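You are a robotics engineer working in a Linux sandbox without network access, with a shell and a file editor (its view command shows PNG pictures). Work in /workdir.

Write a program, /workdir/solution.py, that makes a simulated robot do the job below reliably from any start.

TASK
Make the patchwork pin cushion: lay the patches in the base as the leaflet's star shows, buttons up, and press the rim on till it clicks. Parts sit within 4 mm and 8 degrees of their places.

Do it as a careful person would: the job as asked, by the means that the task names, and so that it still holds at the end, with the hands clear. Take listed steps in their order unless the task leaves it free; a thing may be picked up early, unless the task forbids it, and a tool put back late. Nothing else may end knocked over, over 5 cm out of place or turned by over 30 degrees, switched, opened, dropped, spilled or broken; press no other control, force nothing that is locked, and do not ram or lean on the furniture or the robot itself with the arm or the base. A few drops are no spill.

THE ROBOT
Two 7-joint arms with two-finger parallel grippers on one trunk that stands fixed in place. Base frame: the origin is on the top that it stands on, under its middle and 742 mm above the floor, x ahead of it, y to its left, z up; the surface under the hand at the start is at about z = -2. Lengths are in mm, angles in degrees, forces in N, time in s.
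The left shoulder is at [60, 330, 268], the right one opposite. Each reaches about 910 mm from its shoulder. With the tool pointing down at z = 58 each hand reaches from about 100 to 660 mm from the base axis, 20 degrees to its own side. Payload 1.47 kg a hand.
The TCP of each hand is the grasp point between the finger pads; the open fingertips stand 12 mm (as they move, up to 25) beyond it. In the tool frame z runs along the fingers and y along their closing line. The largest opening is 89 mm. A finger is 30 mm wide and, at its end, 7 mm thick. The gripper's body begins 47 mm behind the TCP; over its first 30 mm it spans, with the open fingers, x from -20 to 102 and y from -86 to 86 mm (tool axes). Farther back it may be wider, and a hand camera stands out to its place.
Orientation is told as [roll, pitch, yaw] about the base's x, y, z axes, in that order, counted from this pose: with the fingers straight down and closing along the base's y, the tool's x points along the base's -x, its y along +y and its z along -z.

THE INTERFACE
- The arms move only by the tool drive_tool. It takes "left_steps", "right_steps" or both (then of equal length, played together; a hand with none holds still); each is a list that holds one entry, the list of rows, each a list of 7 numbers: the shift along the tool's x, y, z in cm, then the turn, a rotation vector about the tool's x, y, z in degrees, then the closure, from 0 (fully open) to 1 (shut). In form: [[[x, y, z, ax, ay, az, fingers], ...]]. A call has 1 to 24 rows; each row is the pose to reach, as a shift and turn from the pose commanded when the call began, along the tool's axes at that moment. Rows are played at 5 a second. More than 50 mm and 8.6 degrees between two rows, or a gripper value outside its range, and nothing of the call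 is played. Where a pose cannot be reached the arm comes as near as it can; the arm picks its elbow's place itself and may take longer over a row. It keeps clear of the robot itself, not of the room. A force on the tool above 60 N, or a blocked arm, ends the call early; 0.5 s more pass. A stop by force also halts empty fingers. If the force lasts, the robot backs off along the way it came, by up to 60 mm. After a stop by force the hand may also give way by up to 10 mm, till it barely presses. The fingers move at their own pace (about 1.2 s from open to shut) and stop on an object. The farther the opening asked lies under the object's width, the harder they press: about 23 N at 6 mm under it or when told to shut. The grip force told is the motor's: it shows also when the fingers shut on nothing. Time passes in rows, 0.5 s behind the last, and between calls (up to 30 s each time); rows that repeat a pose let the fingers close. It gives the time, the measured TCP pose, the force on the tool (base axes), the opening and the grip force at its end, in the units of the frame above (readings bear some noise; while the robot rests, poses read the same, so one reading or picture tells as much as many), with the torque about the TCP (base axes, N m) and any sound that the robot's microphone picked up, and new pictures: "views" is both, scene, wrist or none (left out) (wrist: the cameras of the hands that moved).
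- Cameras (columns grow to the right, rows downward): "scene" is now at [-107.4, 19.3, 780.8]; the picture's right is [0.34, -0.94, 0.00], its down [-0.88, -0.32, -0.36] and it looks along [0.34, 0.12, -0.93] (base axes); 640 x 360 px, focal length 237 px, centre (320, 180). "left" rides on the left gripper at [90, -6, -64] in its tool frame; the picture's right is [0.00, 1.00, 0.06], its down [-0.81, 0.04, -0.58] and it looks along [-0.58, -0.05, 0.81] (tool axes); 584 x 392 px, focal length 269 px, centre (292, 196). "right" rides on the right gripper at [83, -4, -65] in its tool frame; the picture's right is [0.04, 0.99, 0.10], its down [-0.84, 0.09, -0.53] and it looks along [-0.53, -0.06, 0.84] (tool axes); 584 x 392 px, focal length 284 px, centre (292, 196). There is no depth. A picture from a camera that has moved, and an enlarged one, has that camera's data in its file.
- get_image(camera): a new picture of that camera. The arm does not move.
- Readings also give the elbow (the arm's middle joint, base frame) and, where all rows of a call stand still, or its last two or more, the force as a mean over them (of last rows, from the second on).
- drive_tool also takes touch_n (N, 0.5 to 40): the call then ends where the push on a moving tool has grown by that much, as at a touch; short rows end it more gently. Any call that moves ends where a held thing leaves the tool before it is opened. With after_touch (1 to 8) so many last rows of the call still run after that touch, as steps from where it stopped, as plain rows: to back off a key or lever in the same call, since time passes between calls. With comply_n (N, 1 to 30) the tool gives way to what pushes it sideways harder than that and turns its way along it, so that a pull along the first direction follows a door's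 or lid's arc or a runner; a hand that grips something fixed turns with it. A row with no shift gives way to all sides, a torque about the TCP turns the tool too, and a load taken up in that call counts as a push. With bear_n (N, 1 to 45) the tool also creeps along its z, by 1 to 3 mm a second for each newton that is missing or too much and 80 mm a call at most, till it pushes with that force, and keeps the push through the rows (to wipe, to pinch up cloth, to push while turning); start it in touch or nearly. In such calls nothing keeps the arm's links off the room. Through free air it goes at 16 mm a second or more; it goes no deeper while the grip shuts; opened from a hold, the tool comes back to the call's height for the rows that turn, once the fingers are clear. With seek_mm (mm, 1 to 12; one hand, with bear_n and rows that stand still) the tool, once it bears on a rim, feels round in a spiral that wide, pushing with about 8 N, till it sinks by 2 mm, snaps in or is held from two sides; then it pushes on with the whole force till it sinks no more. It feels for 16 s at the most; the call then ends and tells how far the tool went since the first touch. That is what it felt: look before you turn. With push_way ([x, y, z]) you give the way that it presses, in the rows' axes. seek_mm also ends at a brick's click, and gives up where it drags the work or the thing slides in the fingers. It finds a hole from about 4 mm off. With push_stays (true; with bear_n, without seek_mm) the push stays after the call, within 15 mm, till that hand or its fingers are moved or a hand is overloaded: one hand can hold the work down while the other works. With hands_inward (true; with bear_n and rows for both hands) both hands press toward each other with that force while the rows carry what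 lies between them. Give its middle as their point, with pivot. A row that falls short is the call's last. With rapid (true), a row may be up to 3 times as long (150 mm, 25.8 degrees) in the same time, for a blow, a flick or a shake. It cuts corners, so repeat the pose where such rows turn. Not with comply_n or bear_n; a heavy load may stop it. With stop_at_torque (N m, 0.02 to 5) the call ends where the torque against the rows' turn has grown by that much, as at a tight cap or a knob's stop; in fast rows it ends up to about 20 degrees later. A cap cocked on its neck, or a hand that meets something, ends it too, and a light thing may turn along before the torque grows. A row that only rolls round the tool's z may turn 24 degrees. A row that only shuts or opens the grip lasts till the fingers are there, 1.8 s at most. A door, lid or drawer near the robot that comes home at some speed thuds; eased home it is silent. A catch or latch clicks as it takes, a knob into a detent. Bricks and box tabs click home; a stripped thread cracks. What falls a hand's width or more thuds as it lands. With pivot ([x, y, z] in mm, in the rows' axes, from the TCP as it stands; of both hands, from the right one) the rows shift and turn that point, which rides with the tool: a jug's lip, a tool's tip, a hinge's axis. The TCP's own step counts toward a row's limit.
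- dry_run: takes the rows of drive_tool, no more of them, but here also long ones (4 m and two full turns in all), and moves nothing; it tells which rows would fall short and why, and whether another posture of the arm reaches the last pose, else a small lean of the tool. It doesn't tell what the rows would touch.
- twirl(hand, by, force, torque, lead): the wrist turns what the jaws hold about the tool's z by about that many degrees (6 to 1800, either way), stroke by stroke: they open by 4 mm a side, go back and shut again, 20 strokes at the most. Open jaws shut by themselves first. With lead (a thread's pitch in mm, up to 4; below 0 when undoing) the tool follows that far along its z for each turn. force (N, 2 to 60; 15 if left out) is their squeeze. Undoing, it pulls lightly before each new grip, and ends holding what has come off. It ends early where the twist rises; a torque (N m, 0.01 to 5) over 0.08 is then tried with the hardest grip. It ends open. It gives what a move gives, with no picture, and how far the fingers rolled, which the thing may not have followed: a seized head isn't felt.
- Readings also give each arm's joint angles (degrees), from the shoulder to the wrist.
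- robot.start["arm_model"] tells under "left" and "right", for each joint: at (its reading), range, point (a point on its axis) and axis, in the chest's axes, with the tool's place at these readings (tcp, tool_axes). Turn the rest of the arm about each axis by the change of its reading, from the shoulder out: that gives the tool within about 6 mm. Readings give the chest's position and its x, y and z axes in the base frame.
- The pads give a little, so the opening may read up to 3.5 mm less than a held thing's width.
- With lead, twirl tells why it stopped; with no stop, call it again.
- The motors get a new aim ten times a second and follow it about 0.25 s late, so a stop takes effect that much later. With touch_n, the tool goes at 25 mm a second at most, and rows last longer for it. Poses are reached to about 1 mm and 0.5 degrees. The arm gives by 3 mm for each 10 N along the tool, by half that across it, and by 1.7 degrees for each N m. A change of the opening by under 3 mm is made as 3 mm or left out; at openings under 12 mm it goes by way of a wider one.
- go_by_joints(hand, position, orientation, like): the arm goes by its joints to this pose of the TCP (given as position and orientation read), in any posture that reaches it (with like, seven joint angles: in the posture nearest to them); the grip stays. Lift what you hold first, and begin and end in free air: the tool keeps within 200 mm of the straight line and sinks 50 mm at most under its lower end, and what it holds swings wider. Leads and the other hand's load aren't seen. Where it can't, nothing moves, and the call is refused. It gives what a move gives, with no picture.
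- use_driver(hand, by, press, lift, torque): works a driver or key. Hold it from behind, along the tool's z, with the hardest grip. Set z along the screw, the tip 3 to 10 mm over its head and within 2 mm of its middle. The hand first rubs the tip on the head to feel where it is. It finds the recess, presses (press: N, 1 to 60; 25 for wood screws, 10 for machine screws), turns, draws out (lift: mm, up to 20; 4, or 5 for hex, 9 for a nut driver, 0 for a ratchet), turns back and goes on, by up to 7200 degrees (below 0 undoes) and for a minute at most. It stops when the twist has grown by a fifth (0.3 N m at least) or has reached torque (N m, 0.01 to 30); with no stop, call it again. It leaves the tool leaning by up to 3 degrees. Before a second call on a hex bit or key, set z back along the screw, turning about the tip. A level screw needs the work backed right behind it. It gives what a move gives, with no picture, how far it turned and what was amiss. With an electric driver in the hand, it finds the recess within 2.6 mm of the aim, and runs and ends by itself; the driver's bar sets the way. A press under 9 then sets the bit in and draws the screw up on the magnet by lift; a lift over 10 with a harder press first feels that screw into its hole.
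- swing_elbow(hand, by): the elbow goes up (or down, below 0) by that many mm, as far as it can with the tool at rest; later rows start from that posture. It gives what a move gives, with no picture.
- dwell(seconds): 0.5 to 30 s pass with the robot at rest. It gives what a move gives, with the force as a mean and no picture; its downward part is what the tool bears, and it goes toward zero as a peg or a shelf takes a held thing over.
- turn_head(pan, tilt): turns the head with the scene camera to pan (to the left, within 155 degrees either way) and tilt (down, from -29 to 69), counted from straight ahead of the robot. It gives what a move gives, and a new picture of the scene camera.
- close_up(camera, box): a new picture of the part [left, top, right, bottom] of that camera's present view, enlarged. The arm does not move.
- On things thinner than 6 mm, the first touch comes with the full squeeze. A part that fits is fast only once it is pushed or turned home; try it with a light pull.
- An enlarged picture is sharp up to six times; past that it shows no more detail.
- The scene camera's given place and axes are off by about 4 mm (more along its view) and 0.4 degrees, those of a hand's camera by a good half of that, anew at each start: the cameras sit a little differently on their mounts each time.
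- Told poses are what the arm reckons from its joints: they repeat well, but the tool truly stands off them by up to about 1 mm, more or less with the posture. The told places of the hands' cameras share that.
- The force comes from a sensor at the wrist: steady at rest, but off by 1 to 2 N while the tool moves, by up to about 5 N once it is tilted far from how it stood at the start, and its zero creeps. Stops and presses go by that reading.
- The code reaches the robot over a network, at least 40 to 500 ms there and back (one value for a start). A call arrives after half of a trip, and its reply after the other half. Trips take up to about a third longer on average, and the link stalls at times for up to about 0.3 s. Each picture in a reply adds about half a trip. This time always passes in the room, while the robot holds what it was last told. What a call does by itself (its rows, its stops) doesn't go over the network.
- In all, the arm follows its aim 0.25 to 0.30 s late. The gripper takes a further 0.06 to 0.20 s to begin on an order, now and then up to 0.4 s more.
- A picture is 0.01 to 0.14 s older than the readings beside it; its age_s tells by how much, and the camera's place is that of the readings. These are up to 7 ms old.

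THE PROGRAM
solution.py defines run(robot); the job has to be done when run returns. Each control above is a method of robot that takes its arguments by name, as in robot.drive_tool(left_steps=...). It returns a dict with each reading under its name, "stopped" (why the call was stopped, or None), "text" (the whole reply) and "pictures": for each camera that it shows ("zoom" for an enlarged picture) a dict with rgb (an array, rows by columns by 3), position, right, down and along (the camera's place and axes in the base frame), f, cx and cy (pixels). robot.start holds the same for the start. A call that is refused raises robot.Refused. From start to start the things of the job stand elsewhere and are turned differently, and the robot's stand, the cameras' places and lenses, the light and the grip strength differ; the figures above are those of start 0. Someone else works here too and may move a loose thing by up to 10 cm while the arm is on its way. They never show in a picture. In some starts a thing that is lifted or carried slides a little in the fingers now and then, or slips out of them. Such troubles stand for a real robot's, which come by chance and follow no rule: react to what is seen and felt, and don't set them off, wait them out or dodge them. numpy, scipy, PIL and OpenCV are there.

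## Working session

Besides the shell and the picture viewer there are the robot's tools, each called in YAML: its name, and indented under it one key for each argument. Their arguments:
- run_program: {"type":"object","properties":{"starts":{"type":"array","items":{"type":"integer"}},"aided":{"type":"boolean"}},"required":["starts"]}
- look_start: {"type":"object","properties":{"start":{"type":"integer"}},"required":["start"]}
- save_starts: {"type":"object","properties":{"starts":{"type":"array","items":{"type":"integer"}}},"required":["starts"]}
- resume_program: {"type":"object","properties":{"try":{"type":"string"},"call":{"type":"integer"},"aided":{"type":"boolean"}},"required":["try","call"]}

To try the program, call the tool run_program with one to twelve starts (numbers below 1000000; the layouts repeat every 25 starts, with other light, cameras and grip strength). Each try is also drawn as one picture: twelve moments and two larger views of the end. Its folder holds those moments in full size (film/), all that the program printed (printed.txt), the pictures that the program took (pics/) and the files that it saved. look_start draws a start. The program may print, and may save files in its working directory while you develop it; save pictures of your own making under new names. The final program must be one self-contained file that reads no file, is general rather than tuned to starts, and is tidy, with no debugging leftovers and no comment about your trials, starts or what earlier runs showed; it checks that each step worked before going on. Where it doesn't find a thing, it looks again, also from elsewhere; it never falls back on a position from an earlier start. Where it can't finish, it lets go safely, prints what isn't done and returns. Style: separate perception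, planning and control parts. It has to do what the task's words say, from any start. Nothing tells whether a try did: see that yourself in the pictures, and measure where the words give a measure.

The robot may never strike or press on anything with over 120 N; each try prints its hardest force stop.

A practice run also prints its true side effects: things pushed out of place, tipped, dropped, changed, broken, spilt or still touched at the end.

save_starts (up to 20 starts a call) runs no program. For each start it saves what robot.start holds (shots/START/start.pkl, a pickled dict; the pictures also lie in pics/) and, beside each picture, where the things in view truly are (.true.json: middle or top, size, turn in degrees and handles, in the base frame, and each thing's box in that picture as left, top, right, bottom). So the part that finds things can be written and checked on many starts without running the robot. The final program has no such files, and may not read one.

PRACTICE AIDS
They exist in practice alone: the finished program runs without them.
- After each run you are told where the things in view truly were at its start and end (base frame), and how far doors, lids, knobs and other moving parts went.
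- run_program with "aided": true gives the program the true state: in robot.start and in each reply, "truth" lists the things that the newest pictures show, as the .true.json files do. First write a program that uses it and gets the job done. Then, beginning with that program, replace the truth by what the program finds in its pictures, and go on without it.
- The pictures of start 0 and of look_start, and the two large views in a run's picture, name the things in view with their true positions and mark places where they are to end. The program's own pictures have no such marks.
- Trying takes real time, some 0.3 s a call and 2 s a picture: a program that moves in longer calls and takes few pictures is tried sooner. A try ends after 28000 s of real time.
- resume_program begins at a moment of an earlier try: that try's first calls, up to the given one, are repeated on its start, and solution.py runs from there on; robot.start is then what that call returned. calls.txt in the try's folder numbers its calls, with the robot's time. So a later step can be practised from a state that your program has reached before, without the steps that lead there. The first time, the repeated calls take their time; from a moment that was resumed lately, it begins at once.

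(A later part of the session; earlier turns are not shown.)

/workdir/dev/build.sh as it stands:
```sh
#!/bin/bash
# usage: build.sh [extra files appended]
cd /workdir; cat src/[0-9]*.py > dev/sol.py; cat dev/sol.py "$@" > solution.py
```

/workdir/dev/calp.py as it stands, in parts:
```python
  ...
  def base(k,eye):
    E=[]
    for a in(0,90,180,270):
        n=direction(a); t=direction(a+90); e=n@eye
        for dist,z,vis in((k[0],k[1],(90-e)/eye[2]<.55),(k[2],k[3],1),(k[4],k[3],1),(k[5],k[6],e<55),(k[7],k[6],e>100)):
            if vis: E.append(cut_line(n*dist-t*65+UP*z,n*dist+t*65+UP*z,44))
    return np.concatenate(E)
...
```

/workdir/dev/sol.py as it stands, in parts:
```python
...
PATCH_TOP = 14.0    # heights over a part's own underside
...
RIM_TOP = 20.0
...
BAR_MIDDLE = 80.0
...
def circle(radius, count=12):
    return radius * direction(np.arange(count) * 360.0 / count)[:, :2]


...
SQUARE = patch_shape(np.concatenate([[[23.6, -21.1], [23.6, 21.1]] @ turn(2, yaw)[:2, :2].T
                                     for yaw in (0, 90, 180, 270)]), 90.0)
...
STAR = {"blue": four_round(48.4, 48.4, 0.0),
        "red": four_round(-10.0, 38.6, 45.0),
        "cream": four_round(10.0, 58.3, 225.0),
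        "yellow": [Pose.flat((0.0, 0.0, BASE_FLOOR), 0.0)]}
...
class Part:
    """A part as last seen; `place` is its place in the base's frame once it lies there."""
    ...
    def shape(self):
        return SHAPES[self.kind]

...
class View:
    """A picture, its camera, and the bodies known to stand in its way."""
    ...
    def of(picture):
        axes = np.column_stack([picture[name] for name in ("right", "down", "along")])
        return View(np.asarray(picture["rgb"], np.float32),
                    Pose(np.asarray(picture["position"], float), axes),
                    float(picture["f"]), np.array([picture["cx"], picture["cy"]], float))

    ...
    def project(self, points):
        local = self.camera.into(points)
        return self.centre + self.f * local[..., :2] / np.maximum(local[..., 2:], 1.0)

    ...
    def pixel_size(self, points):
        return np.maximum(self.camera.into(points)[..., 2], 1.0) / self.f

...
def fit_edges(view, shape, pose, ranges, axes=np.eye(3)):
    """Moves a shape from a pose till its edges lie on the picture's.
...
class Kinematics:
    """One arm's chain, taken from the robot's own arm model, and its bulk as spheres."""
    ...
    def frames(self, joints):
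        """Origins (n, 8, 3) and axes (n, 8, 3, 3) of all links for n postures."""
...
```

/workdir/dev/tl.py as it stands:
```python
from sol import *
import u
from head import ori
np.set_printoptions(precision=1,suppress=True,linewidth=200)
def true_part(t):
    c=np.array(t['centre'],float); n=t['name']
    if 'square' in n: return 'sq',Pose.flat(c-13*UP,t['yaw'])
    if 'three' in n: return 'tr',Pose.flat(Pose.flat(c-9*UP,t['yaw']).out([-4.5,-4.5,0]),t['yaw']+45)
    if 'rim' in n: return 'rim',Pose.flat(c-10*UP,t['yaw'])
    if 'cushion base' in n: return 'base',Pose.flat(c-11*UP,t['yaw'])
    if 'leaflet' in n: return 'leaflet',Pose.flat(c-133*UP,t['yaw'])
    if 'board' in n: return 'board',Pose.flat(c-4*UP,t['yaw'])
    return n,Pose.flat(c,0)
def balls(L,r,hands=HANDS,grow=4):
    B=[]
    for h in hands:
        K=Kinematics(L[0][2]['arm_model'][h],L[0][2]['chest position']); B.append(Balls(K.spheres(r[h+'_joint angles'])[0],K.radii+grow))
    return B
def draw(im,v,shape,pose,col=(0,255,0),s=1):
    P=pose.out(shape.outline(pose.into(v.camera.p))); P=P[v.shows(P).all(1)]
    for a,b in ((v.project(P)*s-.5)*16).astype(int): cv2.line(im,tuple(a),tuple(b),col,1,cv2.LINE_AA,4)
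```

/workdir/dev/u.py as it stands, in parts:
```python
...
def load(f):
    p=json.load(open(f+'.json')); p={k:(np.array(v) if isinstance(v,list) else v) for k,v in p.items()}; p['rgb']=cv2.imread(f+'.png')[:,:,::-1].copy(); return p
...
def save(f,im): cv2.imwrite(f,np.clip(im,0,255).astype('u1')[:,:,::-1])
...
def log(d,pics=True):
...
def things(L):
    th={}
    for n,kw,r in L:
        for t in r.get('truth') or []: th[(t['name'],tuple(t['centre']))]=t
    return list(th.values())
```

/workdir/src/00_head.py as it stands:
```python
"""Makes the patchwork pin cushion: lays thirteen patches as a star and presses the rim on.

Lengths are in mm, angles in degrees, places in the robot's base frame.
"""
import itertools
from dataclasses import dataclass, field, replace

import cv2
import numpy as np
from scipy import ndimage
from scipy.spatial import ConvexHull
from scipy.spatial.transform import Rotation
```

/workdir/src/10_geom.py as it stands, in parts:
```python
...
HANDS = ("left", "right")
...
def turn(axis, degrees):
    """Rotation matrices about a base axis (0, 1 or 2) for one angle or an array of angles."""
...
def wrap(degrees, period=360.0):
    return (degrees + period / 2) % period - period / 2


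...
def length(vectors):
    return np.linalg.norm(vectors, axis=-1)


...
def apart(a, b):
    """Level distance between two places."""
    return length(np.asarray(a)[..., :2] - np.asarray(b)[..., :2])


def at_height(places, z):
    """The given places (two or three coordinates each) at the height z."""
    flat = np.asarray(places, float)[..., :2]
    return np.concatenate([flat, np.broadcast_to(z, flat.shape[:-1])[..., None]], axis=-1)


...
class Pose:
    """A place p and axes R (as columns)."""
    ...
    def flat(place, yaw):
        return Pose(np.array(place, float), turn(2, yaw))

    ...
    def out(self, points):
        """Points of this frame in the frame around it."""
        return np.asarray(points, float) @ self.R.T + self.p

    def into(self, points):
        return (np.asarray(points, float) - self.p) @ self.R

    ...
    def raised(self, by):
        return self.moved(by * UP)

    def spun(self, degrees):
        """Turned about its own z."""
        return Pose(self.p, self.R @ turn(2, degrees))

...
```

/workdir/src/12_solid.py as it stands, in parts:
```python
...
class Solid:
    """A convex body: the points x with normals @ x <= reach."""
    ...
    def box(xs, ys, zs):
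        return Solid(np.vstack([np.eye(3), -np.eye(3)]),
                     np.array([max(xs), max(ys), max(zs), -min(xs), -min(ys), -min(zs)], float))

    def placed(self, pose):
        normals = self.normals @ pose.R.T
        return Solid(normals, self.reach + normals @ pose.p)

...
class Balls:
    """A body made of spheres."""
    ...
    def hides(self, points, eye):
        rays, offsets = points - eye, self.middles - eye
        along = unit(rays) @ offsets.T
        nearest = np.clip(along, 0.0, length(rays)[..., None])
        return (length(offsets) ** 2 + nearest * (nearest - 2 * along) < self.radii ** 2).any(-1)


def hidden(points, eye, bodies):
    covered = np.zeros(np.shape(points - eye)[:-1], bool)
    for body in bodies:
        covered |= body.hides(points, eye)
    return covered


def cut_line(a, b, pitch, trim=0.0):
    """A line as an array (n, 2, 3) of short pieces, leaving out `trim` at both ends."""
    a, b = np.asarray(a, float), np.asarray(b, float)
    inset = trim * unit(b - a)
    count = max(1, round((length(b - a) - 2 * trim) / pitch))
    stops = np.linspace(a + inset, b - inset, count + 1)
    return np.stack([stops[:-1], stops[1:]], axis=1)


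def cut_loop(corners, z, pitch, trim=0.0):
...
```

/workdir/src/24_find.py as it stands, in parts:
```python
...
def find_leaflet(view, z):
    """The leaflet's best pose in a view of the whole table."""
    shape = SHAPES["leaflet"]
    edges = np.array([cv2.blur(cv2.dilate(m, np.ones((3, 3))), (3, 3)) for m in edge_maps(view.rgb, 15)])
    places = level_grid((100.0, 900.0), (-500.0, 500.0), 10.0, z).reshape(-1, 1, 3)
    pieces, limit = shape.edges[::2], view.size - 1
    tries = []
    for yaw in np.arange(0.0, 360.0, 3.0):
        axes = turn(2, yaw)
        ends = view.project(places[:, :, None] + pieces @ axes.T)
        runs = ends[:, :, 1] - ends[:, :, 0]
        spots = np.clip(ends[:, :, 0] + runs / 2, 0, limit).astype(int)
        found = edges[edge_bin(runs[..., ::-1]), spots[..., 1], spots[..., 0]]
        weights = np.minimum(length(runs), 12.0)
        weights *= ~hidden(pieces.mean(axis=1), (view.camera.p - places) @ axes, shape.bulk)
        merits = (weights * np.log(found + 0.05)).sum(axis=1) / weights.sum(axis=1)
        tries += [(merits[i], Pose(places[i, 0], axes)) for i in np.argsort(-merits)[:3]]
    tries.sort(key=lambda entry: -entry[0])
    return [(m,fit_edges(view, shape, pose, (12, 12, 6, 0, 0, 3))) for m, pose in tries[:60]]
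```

```bash
cd /workdir && python - <<'E'
s=open('src/24_find.py').read()
s=s.replace('''    return [(m,fit_edges(view, shape, pose, (12, 12, 6, 0, 0, 3))) for m, pose in tries[:60]]
''','''    return max((fit_edges(view, shape, pose, (12, 12, 6, 0, 0, 3)) for _, pose in tries[:40]),
               key=lambda fit: fit.score * fit.seen)
''').replace('''"""The leaflet's best pose in a view of the whole table."""''','''"""The leaflet's best fit in a view of the whole table."""''')
open('src/24_find.py','w').write(s)
s=open('src/12_solid.py').read()
s=s.replace('''        return (length(offsets) ** 2 + nearest * (nearest - 2 * along) < self.radii ** 2).any(-1)
''','''        return (length(offsets) ** 2 + nearest * (nearest - 2 * along) < self.radii ** 2).any(-1)

    def distance(self, points):
        gaps = cdist(points.reshape(-1, 3), self.middles) - self.radii
        return gaps.min(axis=1).reshape(points.shape[:-1])


@dataclass(frozen=True, eq=False)
class Block:
    """A box given by the pose of its middle and its half sizes."""
    pose: Pose
    half: tuple

    def distance(self, points):
        return length(np.maximum(np.abs(self.pose.into(points)) - self.half, 0.0))

    def hides(self, points, eye):
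        return Solid.box(*((-h, h) for h in self.half)).placed(self.pose).hides(points, eye)
''')
open('src/12_solid.py','w').write(s)
s=open('src/00_head.py').read()
s=s.replace('from scipy.spatial import ConvexHull\n','from scipy.spatial import ConvexHull\nfrom scipy.spatial.distance import cdist\n')
open('src/00_head.py','w').write(s)
s=open('src/10_geom.py').read()
s=s.replace('''    def spun(self''','''    def backed(self, by):
        """Drawn back along its own z."""
        return self.moved(-by * self.R[:, 2])

    def spun(self''')
open('src/10_geom.py','w').write(s)
E
cat > src/42_room.py <<'E'


POST = (Block(Pose.flat((10, 0, 50), 0), (62, 50, 55)),
        Block(Pose(np.array([-92.0, 0.0, 420.0]), turn(1, -12.7)), (22, 20, 350)),
        Block(Pose.flat((-140, 0, 780), 0), (80, 80, 70)))
LEAFLET = (Block(Pose(np.array([0.0, -19.0, 134.0]), turn(0, -30.3)), (210, 3, 151)),
           Block(Pose(np.array([0.0, 45.0, 95.0]), turn(0, 16.7)), (126, 15, 100)))
WORK_RADIUS = 640.0  # farther from the base the room is unknown, and the arms keep high


class Room:
    """The free space of one arm: it keeps off the table's things, the other arm and itself."""

    def __init__(self, kinematics, scene, other_arm, load=np.zeros((0, 3))):
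        self.kinematics, self.load = kinematics, load
        self.table, self.base = scene.table, scene.first("base")
        self.bodies = [other_arm, *POST]
        if scene.leaflet is not None:
            self.bodies += [replace(block, pose=scene.leaflet @ block.pose) for block in LEAFLET]
        links = np.concatenate([kinematics.links, np.full(len(load), 8)])
        self.radii = np.concatenate([kinematics.radii, np.zeros(len(load))])
        self.margins = np.select([links == 0, links <= 2], [-np.inf, 12.0], 24.0)
        self.fingers = np.arange(len(links)) >= len(kinematics.links) - 3
        self.heights = np.select([links <= 2, links <= 6], [-np.inf, 75.0], 50.0)
        near, far = links[:, None], links[None]
        self.pairs = np.nonzero((near <= 2) & (far >= 5) | (near <= 4) & (far >= 7))

    def spare(self, postures, working=False):
        """The room left in each posture; at work, fingers and load may go down to the table."""
        origins, axes = self.kinematics.frames(postures)
        spheres = np.concatenate([self.kinematics.spheres(postures),
                                  origins[:, 7:] + self.load @ axes[:, 7].swapaxes(1, 2)], axis=1)
        gaps = np.min([body.distance(spheres) for body in self.bodies], axis=0) - self.margins
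        height = spheres[..., 2] - self.table - np.where(working & self.fingers, -np.inf, self.heights)
        inside = WORK_RADIUS - apart(spheres, self.base.pose.p) if self.base else -np.inf
        aloft = np.minimum(height - 220.0, 680.0 - apart(spheres, self.kinematics.shoulder))
        gaps = np.minimum(np.minimum(gaps, height), np.maximum(inside, aloft)) - self.radii
        a, b = self.pairs
        own = length(spheres[:, a] - spheres[:, b]) - self.radii[a] - self.radii[b] - 12.0
        return np.minimum(gaps.min(axis=1), own.min(axis=1))

    def strain(self, postures):
        """How awkward postures are: twisted, stretched or near a joint's end."""
        low, high = self.kinematics.range.T
        to_end = np.minimum(postures - low, high - postures)
        return (0.25 * np.abs(postures[:, 2]) + 0.2 * np.abs(postures[:, 4])
                + 4.0 * np.maximum(18.0 - to_end, 0.0).sum(axis=1)
                + 4.0 * np.maximum(58.0 - postures[:, 3], 0.0)
                + 0.5 * np.maximum(15.0 - postures[:, 5], 0.0))

    def ways_in(self, high, low):
        """The postures at the pose `high` that can go straight on to `low`, and their costs."""
        above, below = self.kinematics.postures(high), self.kinematics.postures(low)
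        if not len(above) or not len(below):
            return np.zeros((0, 7)), np.zeros(0)
        leeway = np.array([20.0, 50.0, 25.0, 70.0, 30.0, 50.0, 30.0])
        change = cdist(above / leeway, below / leeway)
        below = below[change.argmin(axis=1)]
        cost = np.maximum(self.strain(above), self.strain(below)) + 1e3 * (change.min(axis=1) > 1.3)
        best = np.argsort(cost)[:120:2]
        above, below, cost = above[best], below[best], cost[best]
        spare = np.minimum(self.spare(above, working=True), self.spare(below, working=True))
        good = (spare > 0.0) & (cost < 1e3)
        return above[good], (cost + 3.0 * np.maximum(25.0 - spare, 0.0))[good]


JOINT_WEIGHTS = np.array([1.0, 1.0, 0.8, 0.8, 0.5, 0.5, 0.3])


def travel(starts, goals):
    """The effort (starts, goals) of going from each posture to each other."""
    return cdist(np.atleast_2d(starts) * JOINT_WEIGHTS, np.atleast_2d(goals) * JOINT_WEIGHTS)


class Router:
    """Finds a chain of straight joint moves between two postures."""

    def __init__(self, room, start, goal):
        self.room, self.start, self.goal = room, start, goal
        self.least = min(0.0, room.spare(np.array([start, goal])).min() - 1.0)
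        self.random = np.random.default_rng(0)

    def sweep(self, a, b):
        return np.linspace(a, b, int(travel(a, b)[0, 0] / 2.0) + 3)

    def trace(self, a, b):
        return self.room.kinematics.frames(self.sweep(a, b))[0][:, 7]

    def passable(self, a, b):
        return self.room.spare(self.sweep(a, b)).min() > self.least

    def effort(self, path):
        """Short ways and low ways are best: what slips should not fall far."""
        traces = [self.trace(a, b) for a, b in zip(path, path[1:])]
        return (sum(travel(a, b)[0, 0] for a, b in zip(path, path[1:]))
                + sum(length(np.diff(t, axis=0) * [0.2, 0.2, 0.6]).sum() for t in traces))

    def detour(self):
        """A way over a single posture between, if there is one."""
        spreads = np.repeat([3.0, 8.0, 20.0, 40.0], 60)[:, None]
        vias = (self.start + self.goal) / 2 + spreads * self.random.normal(size=(len(spreads), 7))
        vias = self.within_range(vias)
        paths = [[self.start, via, self.goal] for via in vias[self.room.spare(vias) > 0.0]]
        return next((path for path in sorted(paths, key=self.effort)
                     if self.passable(*path[:2]) and self.passable(*path[1:])), None)

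    def within_range(self, postures):
        return np.clip(postures, *(self.room.kinematics.range + [6.0, -6.0]).T)

    def explore(self):
        """Grows random trees from both ends till they see each other."""
        trees = [[[self.start]], [[self.goal]]]
        for attempt in range(3000):
            own, other = trees[attempt % 2], trees[1 - attempt % 2]
            between = self.start + self.random.random() * (self.goal - self.start)
            aim = self.within_range(between + self.random.normal(0.0, 45.0, 7))
            branch = own[travel([path[-1] for path in own], aim).argmin()]
            step = (aim - branch[-1]) * min(1.0, 20.0 / travel(branch[-1], aim)[0, 0])
            if self.passable(branch[-1], branch[-1] + step):
                own.append(branch + [branch[-1] + step])
                back = other[travel([path[-1] for path in other], own[-1][-1]).argmin()]
                if self.passable(own[-1][-1], back[-1]):
                    return (own[-1] + back[::-1])[::1 if attempt % 2 == 0 else -1]
        return None

    def tighten(self, path):
        for _ in range(40 * (len(path) - 1)):
            i = self.random.integers(1, len(path) - 1)
            before, via, after = path[i - 1:i + 2]
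            if len(path) > 3 and self.passable(before, after):
                del path[i]
                continue
            pull = self.random.random() * ((before + after) / 2 - via)
            moved = self.within_range(via + pull * self.random.integers(0, 2, 7)
                                      + self.random.normal(0.0, 2.0, 7))
            if (self.effort([before, moved, after]) < self.effort([before, via, after])
                    and self.passable(before, moved) and self.passable(moved, after)):
                path[i] = moved
        return path

    def hops(self, a, b):
        """Splits a move till the tool keeps near the straight line in each part."""
        trace = self.trace(a, b)
        bow = length(trace - np.linspace(trace[0], trace[-1], len(trace))).max()
        if bow < 130.0 and trace[:, 2].min() > min(trace[0, 2], trace[-1, 2]) - 30.0:
            return [b]
        return self.hops(a, (a + b) / 2) + self.hops((a + b) / 2, b)

    def route(self):
        """The postures to go through, or None."""
        path = [self.start, self.goal]
        if not self.passable(*path):
            path = self.detour() or self.explore()
            if path is None:
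                return None
            path = self.tighten(path)
        return [hop for a, b in zip(path, path[1:]) for hop in self.hops(a, b)]
E
cat > src/44_plan.py <<'E'


FINGER_TIP = 25.2   # how far the nearly shut fingers stand beyond the TCP
FINGER_HALF = 15.0
LIFT = 68.0         # how far over its resting place a part is looked at and carried


def parked(joints, shoulder=25.0):
    """The posture in which an arm waits, upright and turned outwards."""
    return np.array([shoulder, 0.0, max(-90.0 - shoulder, -165.0), 100.0, 0.0, 80.0,
                     np.clip(joints[6], -90.0, 90.0)])


@dataclass(frozen=True, eq=False)
class Grip:
    """A way to hold a part: the tool's pose in the part's frame."""
    tool: Pose
    cost: float
    exact: bool  # whether the part can go straight into the cushion when it is held like this

    def approach(self, pose):
        """The tool's pose before it moves in on a part that lies at this pose."""
        return (pose @ self.tool).backed(LIFT / max(-self.tool.R[2, 2], 0.55))


def button_grips(shape):
    """Grips on the button; when the tool leans, the fingers' lower corners take it."""
    grips = []
    for pitch, yaw in itertools.product((0, -12, 15, 30, 42, 52, 62), range(-180, 180, 15)):
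        corner = [-FINGER_HALF * np.clip(pitch / 42.0, -1.0, 1.0), 0.0, FINGER_TIP]
        tool = Pose.tool(np.zeros(3), yaw + 180.0, pitch)
        lowest = tool.out([[x, 0.0, FINGER_TIP] for x in (-FINGER_HALF, FINGER_HALF)])[:, 2].min()
        tool = tool.moved(at_height(-tool.out(corner), PATCH_TOP + 1.2 - lowest))
        # Beside a triangle the fingers have room only when they close along its long side.
        fits = shape is SQUARE or abs(wrap(yaw, 180.0)) <= 15
        awry = 0.0 if shape is SQUARE else 1.0 * min(abs(wrap(yaw, 180.0)), 15) + 50.0 * (abs(yaw) > 90)
        grips.append(Grip(tool, 2.5 * abs(pitch) + 30.0 * (pitch < 0) + awry, fits and pitch <= 30))
    return grips


def rim_grips():
    """Grips across a bar, at the stretch where no button will stand near it."""
    return [Grip(Pose.flat(np.zeros(3), side) @ Pose.tool((-21.0, BAR_MIDDLE, RIM_TOP + FINGER_TIP - 8.0), yaw),
                 0.0 if yaw else 40.0, True)
            for side in (0, 90, 180, 270) for yaw in (0, 180)]


@dataclass(frozen=True, eq=False)
class Transfer:
    """How a part is to be moved: by which hand, from which posture, held how, and to where."""
    hand: str
    posture: np.ndarray
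    grip: Grip
    target: Pose
    cost: float


class Planner:
    """Chooses hands, grips, postures and ways for the scene as it is known."""

    def __init__(self, kinematics, scene):
        self.kinematics, self.scene = kinematics, scene

    def room(self, hand, joints, load=np.zeros((0, 3)), alone=False):
        """The room of one arm; `alone` reckons with the other arm parked."""
        other = HANDS[1 - HANDS.index(hand)]
        arm = self.kinematics[other]
        posture = parked(joints[other]) if alone else joints[other]
        return Room(self.kinematics[hand], self.scene, Balls(arm.spheres(posture)[0], arm.radii), load)

    def visits(self, joints, stations, hands=HANDS, load=np.zeros((0, 3))):
        """(cost, hand, posture, index) for each reachable station (high pose, low pose, cost)."""
        found = []
        for hand in hands:
            room = self.room(hand, joints, load, alone=True)
            for index, (high, low, extra) in enumerate(stations):
                postures, costs = room.ways_in(high, low)
                if len(postures):
                    costs = costs + extra + 0.3 * travel(joints[hand], postures)[0]
                    found.append((costs.min(), hand, postures[costs.argmin()], index))
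        return sorted(found, key=lambda visit: visit[0])

    def deliveries(self, hand, joints, shape, hold, targets):
        """Visits that bring a held part to any of the targets; hold is the tool in its frame."""
        stations = [((target @ hold).raised(LIFT - 10.0), target @ hold, 0.0) for target in targets]
        return self.visits(joints, stations, [hand], load_points(shape, hold))

    def transfers(self, joints, part, targets, exact):
        """The best ways to move a part to one of the targets, or to its like by a turn."""
        grips = rim_grips() if part.kind == "rim" else button_grips(part.shape)
        grips = [grip for grip in grips if grip.exact or not exact]
        targets = [target.spun(yaw) for target in targets for yaw in np.arange(0, 360, part.shape.period)]
        stations = [(grip.approach(part.pose), part.pose @ grip.tool, grip.cost) for grip in grips]
        found = []
        for cost, hand, posture, index in self.visits(joints, stations):
            ends = self.deliveries(hand, {**joints, hand: posture}, part.shape, grips[index].tool, targets)
            if ends:
                found.append(Transfer(hand, posture, grips[index], targets[ends[0][3]], cost + ends[0][0]))
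            if len(found) >= 4 and cost + 60.0 > min(transfer.cost for transfer in found):
                break
        return sorted(found, key=lambda transfer: transfer.cost)

    def route(self, hand, joints, goal, load=np.zeros((0, 3))):
        return Router(self.room(hand, joints, load), joints[hand], goal).route()


def load_points(shape, hold):
    """A held part's lower outline in the tool's frame."""
    return hold.into(at_height(shape.plan[:24, 0], 0.0))
E
cat > src/30_scene.py <<'E'


@dataclass
class Scene:
    """What is known of the table."""
    table: float = -3.0  # the top's height; the base frame's origin is on it within a centimetre
    leaflet: Pose = None
    parts: list = field(default_factory=list)

    def all(self, kind):
        return [part for part in self.parts if part.kind == kind]

    def first(self, kind):
        return next(iter(self.all(kind)), None)
E
dev/build.sh; cat > dev/truth.py <<'E'
from tl import *
import json,glob,pickle,os
def layout(n):
    T=[]; z0=None
    for s in range(n,65,25):
        for f in glob.glob(f'/workdir/shots/{s}/pics/*.true.json'): T+=[(s,t) for t in json.load(open(f))['things']]
    if n<12: T+=[(n,t) for t in u.things(u.log(f'/workdir/runs/006_start{n}',False))]
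    P=[]
    for s,t in T:
        if 'centre' not in t: continue
        k,p=true_part(t)
        if k in('sq','tr','rim','base','leaflet','board') and not any(k==a and apart(p.p,b.p)<(25 if k in('sq','tr') else 200) for a,b in P): P.append((k,p))
    D=dict(P)
    if 'board' not in D: D['board']=D['base']@Pose.flat([0,45,-8],0)
    if 'base' not in D: P.append(('base',D['board']@Pose.flat([0,-45,8],0)))
    if 'leaflet' not in D: P.append(('leaflet',D['board']@Pose.flat([-70,275,0],0)))
    return P,D['board'].p[2]
E
cat > dev/t6.py <<'E'
from truth import *
import time,sys
for n in map(int,sys.argv[1:]):
    P,z=layout(n); d=pickle.load(open(f'../shots/{n}/start.pkl','rb')); D=dict(P); t0=time.time()
    K={h:Kinematics(d['arm_model'][h],d['chest position']) for h in HANDS}; J={h:np.array(d[h+'_joint angles']) for h in HANDS}
    sc=Scene(z,D['leaflet'],[Part('base',D['base'])]); pl=Planner(K,sc); out=[f"q1 {J['left'][0]:.0f} {J['right'][0]:.0f}"]
    J={h:parked(J[h],J[h][0]) for h in HANDS}; act=None; cnt={'sq':0,'tr':0}
    def go(h,q,load=np.zeros((0,3))):
        r=pl.route(h,J,q,load)
        if r is None: J[h]=q; return 'NOWAY'
        zz=max(K[h].frames(np.linspace(a,b,20))[0][:,7,2].max() for a,b in zip([J[h]]+r,r)); J[h]=q; return f'{len(r)}'+(f'^{zz:.0f}' if len(load) and zz>150 else '')
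    for k,p in P:
        if k not in('sq','tr','rim'): continue
        kind={'sq':'blue','tr':'cream','rim':'rim'}[k]; part=Part(kind,p)
        if k=='rim': tg=[D['base'].raised(11)]
        else: tg=[D['base']@STAR[kind][cnt[k]%4]]; cnt[k]+=1
        T=pl.transfers(J,part,tg,True); tag=''
        if not T:
            tag='STAGE '; T=pl.transfers(J,part,[D['base']@Pose.flat([170,0,0],y) for y in range(0,int(part.shape.period),45)],False)
        if not T: out.append(f'FAIL {k} {p.p}'); continue
        t=T[0]; pk=''
        o=HANDS[1-HANDS.index(t.hand)]
        if act!=t.hand: pk='p'+go(o,parked(J[o]))+' '
        act=t.hand; a=go(t.hand,t.posture); e=pl.deliveries(t.hand,J,part.shape,t.grip.tool,[t.target])[0]; b=go(t.hand,e[2],load_points(part.shape,t.grip.tool))
        pitch=180-t.grip.tool.tilt
        out.append(f'{pk}{tag}{k}{t.hand[0].upper()}'+(f'({p.p[0]:.0f},{p.p[1]:.0f})/{pitch:.0f} c{t.cost:.0f}' if pitch>1 or t.cost>130 else '')+(f' {a},{b}' if a+b!='11' else ''))
    print(n,round(time.time()-t0),' | '.join(out),flush=True)
E
cd dev; export OMP_NUM_THREADS=1; timeout 560 python t6.py $(seq 0 2 24) > /tmp/a.txt 2>&1 & timeout 560 python t6.py $(seq 1 2 23) > /tmp/b.txt 2>&1; wait; cat /tmp/a.txt /tmp/b.txt
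```

```text
0 8 q1 -47 32 | p1 sqL 2,1 | sqL | FAIL sq [ 86. -82.  -2.] | sqL | trL | trL | trL(286,424)/12 c143 | p2 trR(-3,-187)/0 c214 4,2 | trR | trR | rimR | p3 sqL(193,492)/15 c125 2,1^159 | trL(187,421)/0 c222 2,2 | p4 trR(205,318)/0 c163 4,1
2 5 q1 71 66 | p1 sqR 2,1 | sqR | sqR | p2 sqL(864,228)/30 c135 2,1 | p2 sqR 2,1 | trR | p2 trL 2,1 | p2 trR(258,-279)/12 c351 3,2^371 | trR | trR | p2 STAGE trL(921,299)/52 c320 3,2 | trL | trL | rimL
4 8 q1 84 49 | p1 sqR 3,1 | sqR(180,359)/12 c165 | p2 sqL 2,1 | sqL | p3 sqR(279,377)/15 c97 3,1 | trR | p2 trL 2,1 | trL | p2 trR 4,1 | trR | p2 trL(193,-335)/30 c218 4,1 | p2 trR 2,1 | trR | rimR
6 5 q1 58 66 | p1 sqL 2,1 | p2 sqR 2,1 | sqR | p2 STAGE sqL(919,184)/52 c349 3,2 | p2 sqR 2,1 | trR | p2 trL 2,1 | trL | trL | p2 trR 2,1 | p2 trL(849,318)/30 c154 2,1 | trL | trL | rimL
8 7 q1 48 45 | p1 sqR 3,1 | p2 sqL(165,364)/12 c273 3,3 | sqL | p3 sqR(33,-214)/0 c294 4,2 | sqR(264,377)/15 c88 | p2 trL(166,294)/12 c292 3,2^209 | trL | trL | p3 trR 3,1 | trR(194,193)/15 c67 | trR(125,-223)/0 c285 2,2^198 | trR | trR | rimR
10 10 q1 77 66 | p1 sqR 2,1 | sqR | p2 sqL 2,1 | p2 sqR(-1,-224)/0 c282 4,2 | p2 sqL 2,1 | p2 trR 4,1 | p2 trL 4,1 | trL | trL | p2 trR 3,1 | STAGE trR(101,-235)/42 c290 | trR 2,1 | trR | rimR
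12 5 q1 47 108 | p1 sqL 2,1 | p2 sqR 2,1 | sqR | p2 sqL(793,200)/15 c82 2,1 | p2 sqR 2,1 | trR | p2 trL 2,1 | p2 trR 2,1 | trR | trR | p2 trL(870,312)/30 c223 3,1 | p2 trR 2,1 | p2 trL 2,1 | rimL
14 5 q1 24 102 | p1 sqL 2,1 | p2 sqR 2,1 | sqR | p2 sqL 2,1 | p2 sqR 2,1 | trR | trR | trR | trR | trR | p2 trL(637,223)/0 c158 2,1 | p3 trR 2,1 | trR | rimR
16 5 q1 72 66 | p1 sqL 2,1 | p2 sqR 2,1 | sqR | p2 sqL(879,373)/30 c189 2,1 | p2 sqR 2,1 | trR | p2 trL 2,1 | p2 trR 2,1 | trR | trR | p2 trL(765,335)/15 c123 2,1 | trL | trL | rimL
18 6 q1 -59 42 | p1 sqL 2,1 | sqL | sqL | p2 sqR(15,-206)/0 c240 4,2 | p2 sqL 2,1 | trL(247,429)/0 c146 | trL | trL | trL | p2 trR 4,1 | p2 trL(123,-184)/0 c161 4,1 | trL | trL | rimL
20 6 q1 82 34 | p1 sqR 2,1 | sqR(206,420)/30 c116 | p2 sqL 2,1 | sqL | sqL | p2 trR(206,350)/12 c128 3,1 | p2 trL 2,1 | trL | trL | p2 trR(234,249)/15 c86 3,1 | trR(111,-229)/12 c387 2,2^195 | trR | trR | rimR
22 7 q1 32 27 | p1 sqL 2,1 | p2 sqR(228,397)/15 c94 3,1 | p2 sqL 2,1 | sqL | sqL | p2 trR 3,1 | p2 trL 2,1 | trL | trL | p3 trR 3,1 | trR(137,-239)/12 c363 2,2^201 | trR | trR | rimR
24 7 q1 59 36 | p1 sqL 2,1 | p2 sqR(187,392)/15 c147 3,1 | p2 sqL 2,1 | sqL | sqL(286,409)/15 c94 | p2 trR(192,321)/0 c134 4,1 | p2 trL 3,1 | trL | trL | p2 trR(224,222)/15 c86 3,1 | STAGE trR(161,-338)/52 c307 2,1 | trR | rimR
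1 7 q1 24 -63 | p1 sqL 2,1 | p2 sqR 2,1 | sqR | sqR | trR | p2 trL 3,1 | trL | trL | p2 trR 2,1 | trR | trR | trR | rimR | sqR(197,-470)/15 c134
3 13 q1 30 29 | p1 sqL 2,1 | sqL(290,396)/15 c87 | sqL | p3 sqR(70,-204)/0 c241 4,2^208 | p2 sqL 2,1 | p2 trR 3,1 | p2 trL 2,1 | trL | trL | p2 trR 3,1 | trR(-42,-215)/30 c202 2,5^970 | trR | trR | rimR
5 6 q1 84 36 | p1 sqL 2,1 | sqL | sqL | sqL(109,-218)/12 c172 | sqL | trL | trL | trL | trL | p3 trR 4,1 | trR(130,-87)/30 c309 1,2 | p3 trL(223,396)/0 c181 2,2^233 | trL | rimL
7 5 q1 47 45 | p1 sqL 2,1 | p2 sqR 2,1 | sqR | p2 sqL(887,228)/30 c209 2,2 | p2 sqR 2,1 | trR | p2 trL 2,1 | p2 trR 2,1 | trR | trR | p2 trL(764,277)/15 c95 2,1 | trL | trL | rimL
9 5 q1 -64 45 | p1 sqL 2,1 | p2 sqR 2,1 | sqR | p2 STAGE sqL(900,314)/42 c244 2,2 | p2 sqR 2,1 | trR | p2 trL 2,1 | trL | trL | trL | trL | trL | trL | rimL
11 6 q1 27 -63 | p1 sqL 2,1 | p2 sqR 2,1 | sqR(262,-210)/15 c79 | STAGE sqR(906,-355)/42 c188 1,2 | p2 sqL 4,1 | p2 trR 2,1 | trR | trR(188,-264)/0 c198 2,2^213 | trR | trR | STAGE trR(884,-186)/42 c186 1,2 | trR | trR | rimR
13 6 q1 51 61 | p1 sqL 2,1 | p2 sqR 2,1 | sqR | p2 STAGE sqL(890,205)/42 c183 3,2 | p2 sqR 2,1 | trR | p2 trL 2,1 | p2 trR 2,1 | trR | trR | p2 trL(805,239)/30 c230 2,2 | trL | trL | rimL
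15 6 q1 27 -58 | p1 sqR 2,1 | p2 sqL(219,-387)/15 c87 4,1 | p2 sqR 3,1 | sqR(838,-504)/30 c117 1,2 | p2 sqL(200,-289)/12 c117 3,1 | p3 trR 2,1 | trR | trR(171,-197)/0 c170 2,2^231 | trR 1,1^165 | trR | trR(846,-396)/30 c174 1,2 | trR | trR | rimR
17 8 q1 -79 31 | p1 sqL 2,1 | sqL(189,438)/0 c152 2,2^195 | sqL(389,348)/15 c111 | sqL(29,-155)/12 c164 2,2 | sqL | p2 trR(176,368)/12 c207 3,1 | trR | p2 trL(384,440)/0 c130 2,1 | trL | p3 trR 3,1 | trR(1,-228)/0 c370 2,2 | trR | trR | rimR
19 6 q1 38 -64 | p1 sqL 2,1 | p3 sqR 2,1 | sqR | sqR | trR | p2 trL 3,1 | trL | trL | trL | trL | trL | p2 rimR 2,1
21 4 q1 -49 22 | p1 sqL 2,1 | sqL | sqL(69,-145)/12 c165 | sqL | trL | trL | trL(280,408)/12 c117 | p2 trR(213,293)/0 c138 4,1 | trR | trR | trR | rimR
23 7 q1 -59 42 | p1 sqL 2,1 | sqL | sqL | sqL | sqL | trL | trL | trL | trL | p2 trR 3,1 | p2 STAGE trL(93,-100)/42 c245 3,1 | trL | trL | rimL
```

```bash
cd /workdir/dev && cat > t7.py <<'E'
from tl import *
import glob,pickle
V=[View.of(u.load('../runs/009_start0/pics/007_right')),View.of(u.load('../runs/006_start0/pics/006_zoom'))]
for s,i in((8,11),(10,14),(4,11),(3,14)):
    V.append(View.of(list(u.log(f'../runs/006_start{s}')[i][2]['pictures'].values())[0]))
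B=[((-40,60),(-20,20),(60,100))]
ims=[]
for v in V:
    c=v.project(np.array([0,0,60.])); h=130/v.pixel_size(np.array([0,0,60.])); s=200/h
    im=cv2.warpAffine(v.rgb,np.array([[s,0,200-s*(c[0]-.5)],[0,s,200-s*(c[1]-.5)]]),(400,400),flags=cv2.INTER_CUBIC); im=(255*(im.clip(0,255)/255)**.6).astype('u1')
    pr=lambda P:((v.project(np.array(P,float))-c)*s+200).astype(int)
    for b in B:
        C=list(itertools.product(*b))
        for p,q in itertools.combinations(C,2):
            if sum(x!=y for x,y in zip(p,q))==1: cv2.line(im,tuple(pr(p)),tuple(pr(q)),(0,255,0),1)
    for z in(0,30):
        for q in pr(at_height(circle(55,24),z)): cv2.circle(im,tuple(q),1,(255,0,0),-1)
    ims.append(im)
u.save('m.png',np.vstack([np.hstack(ims[:3]),np.hstack(ims[3:])]))
E
python t7.py
```

```text
(no output)
```

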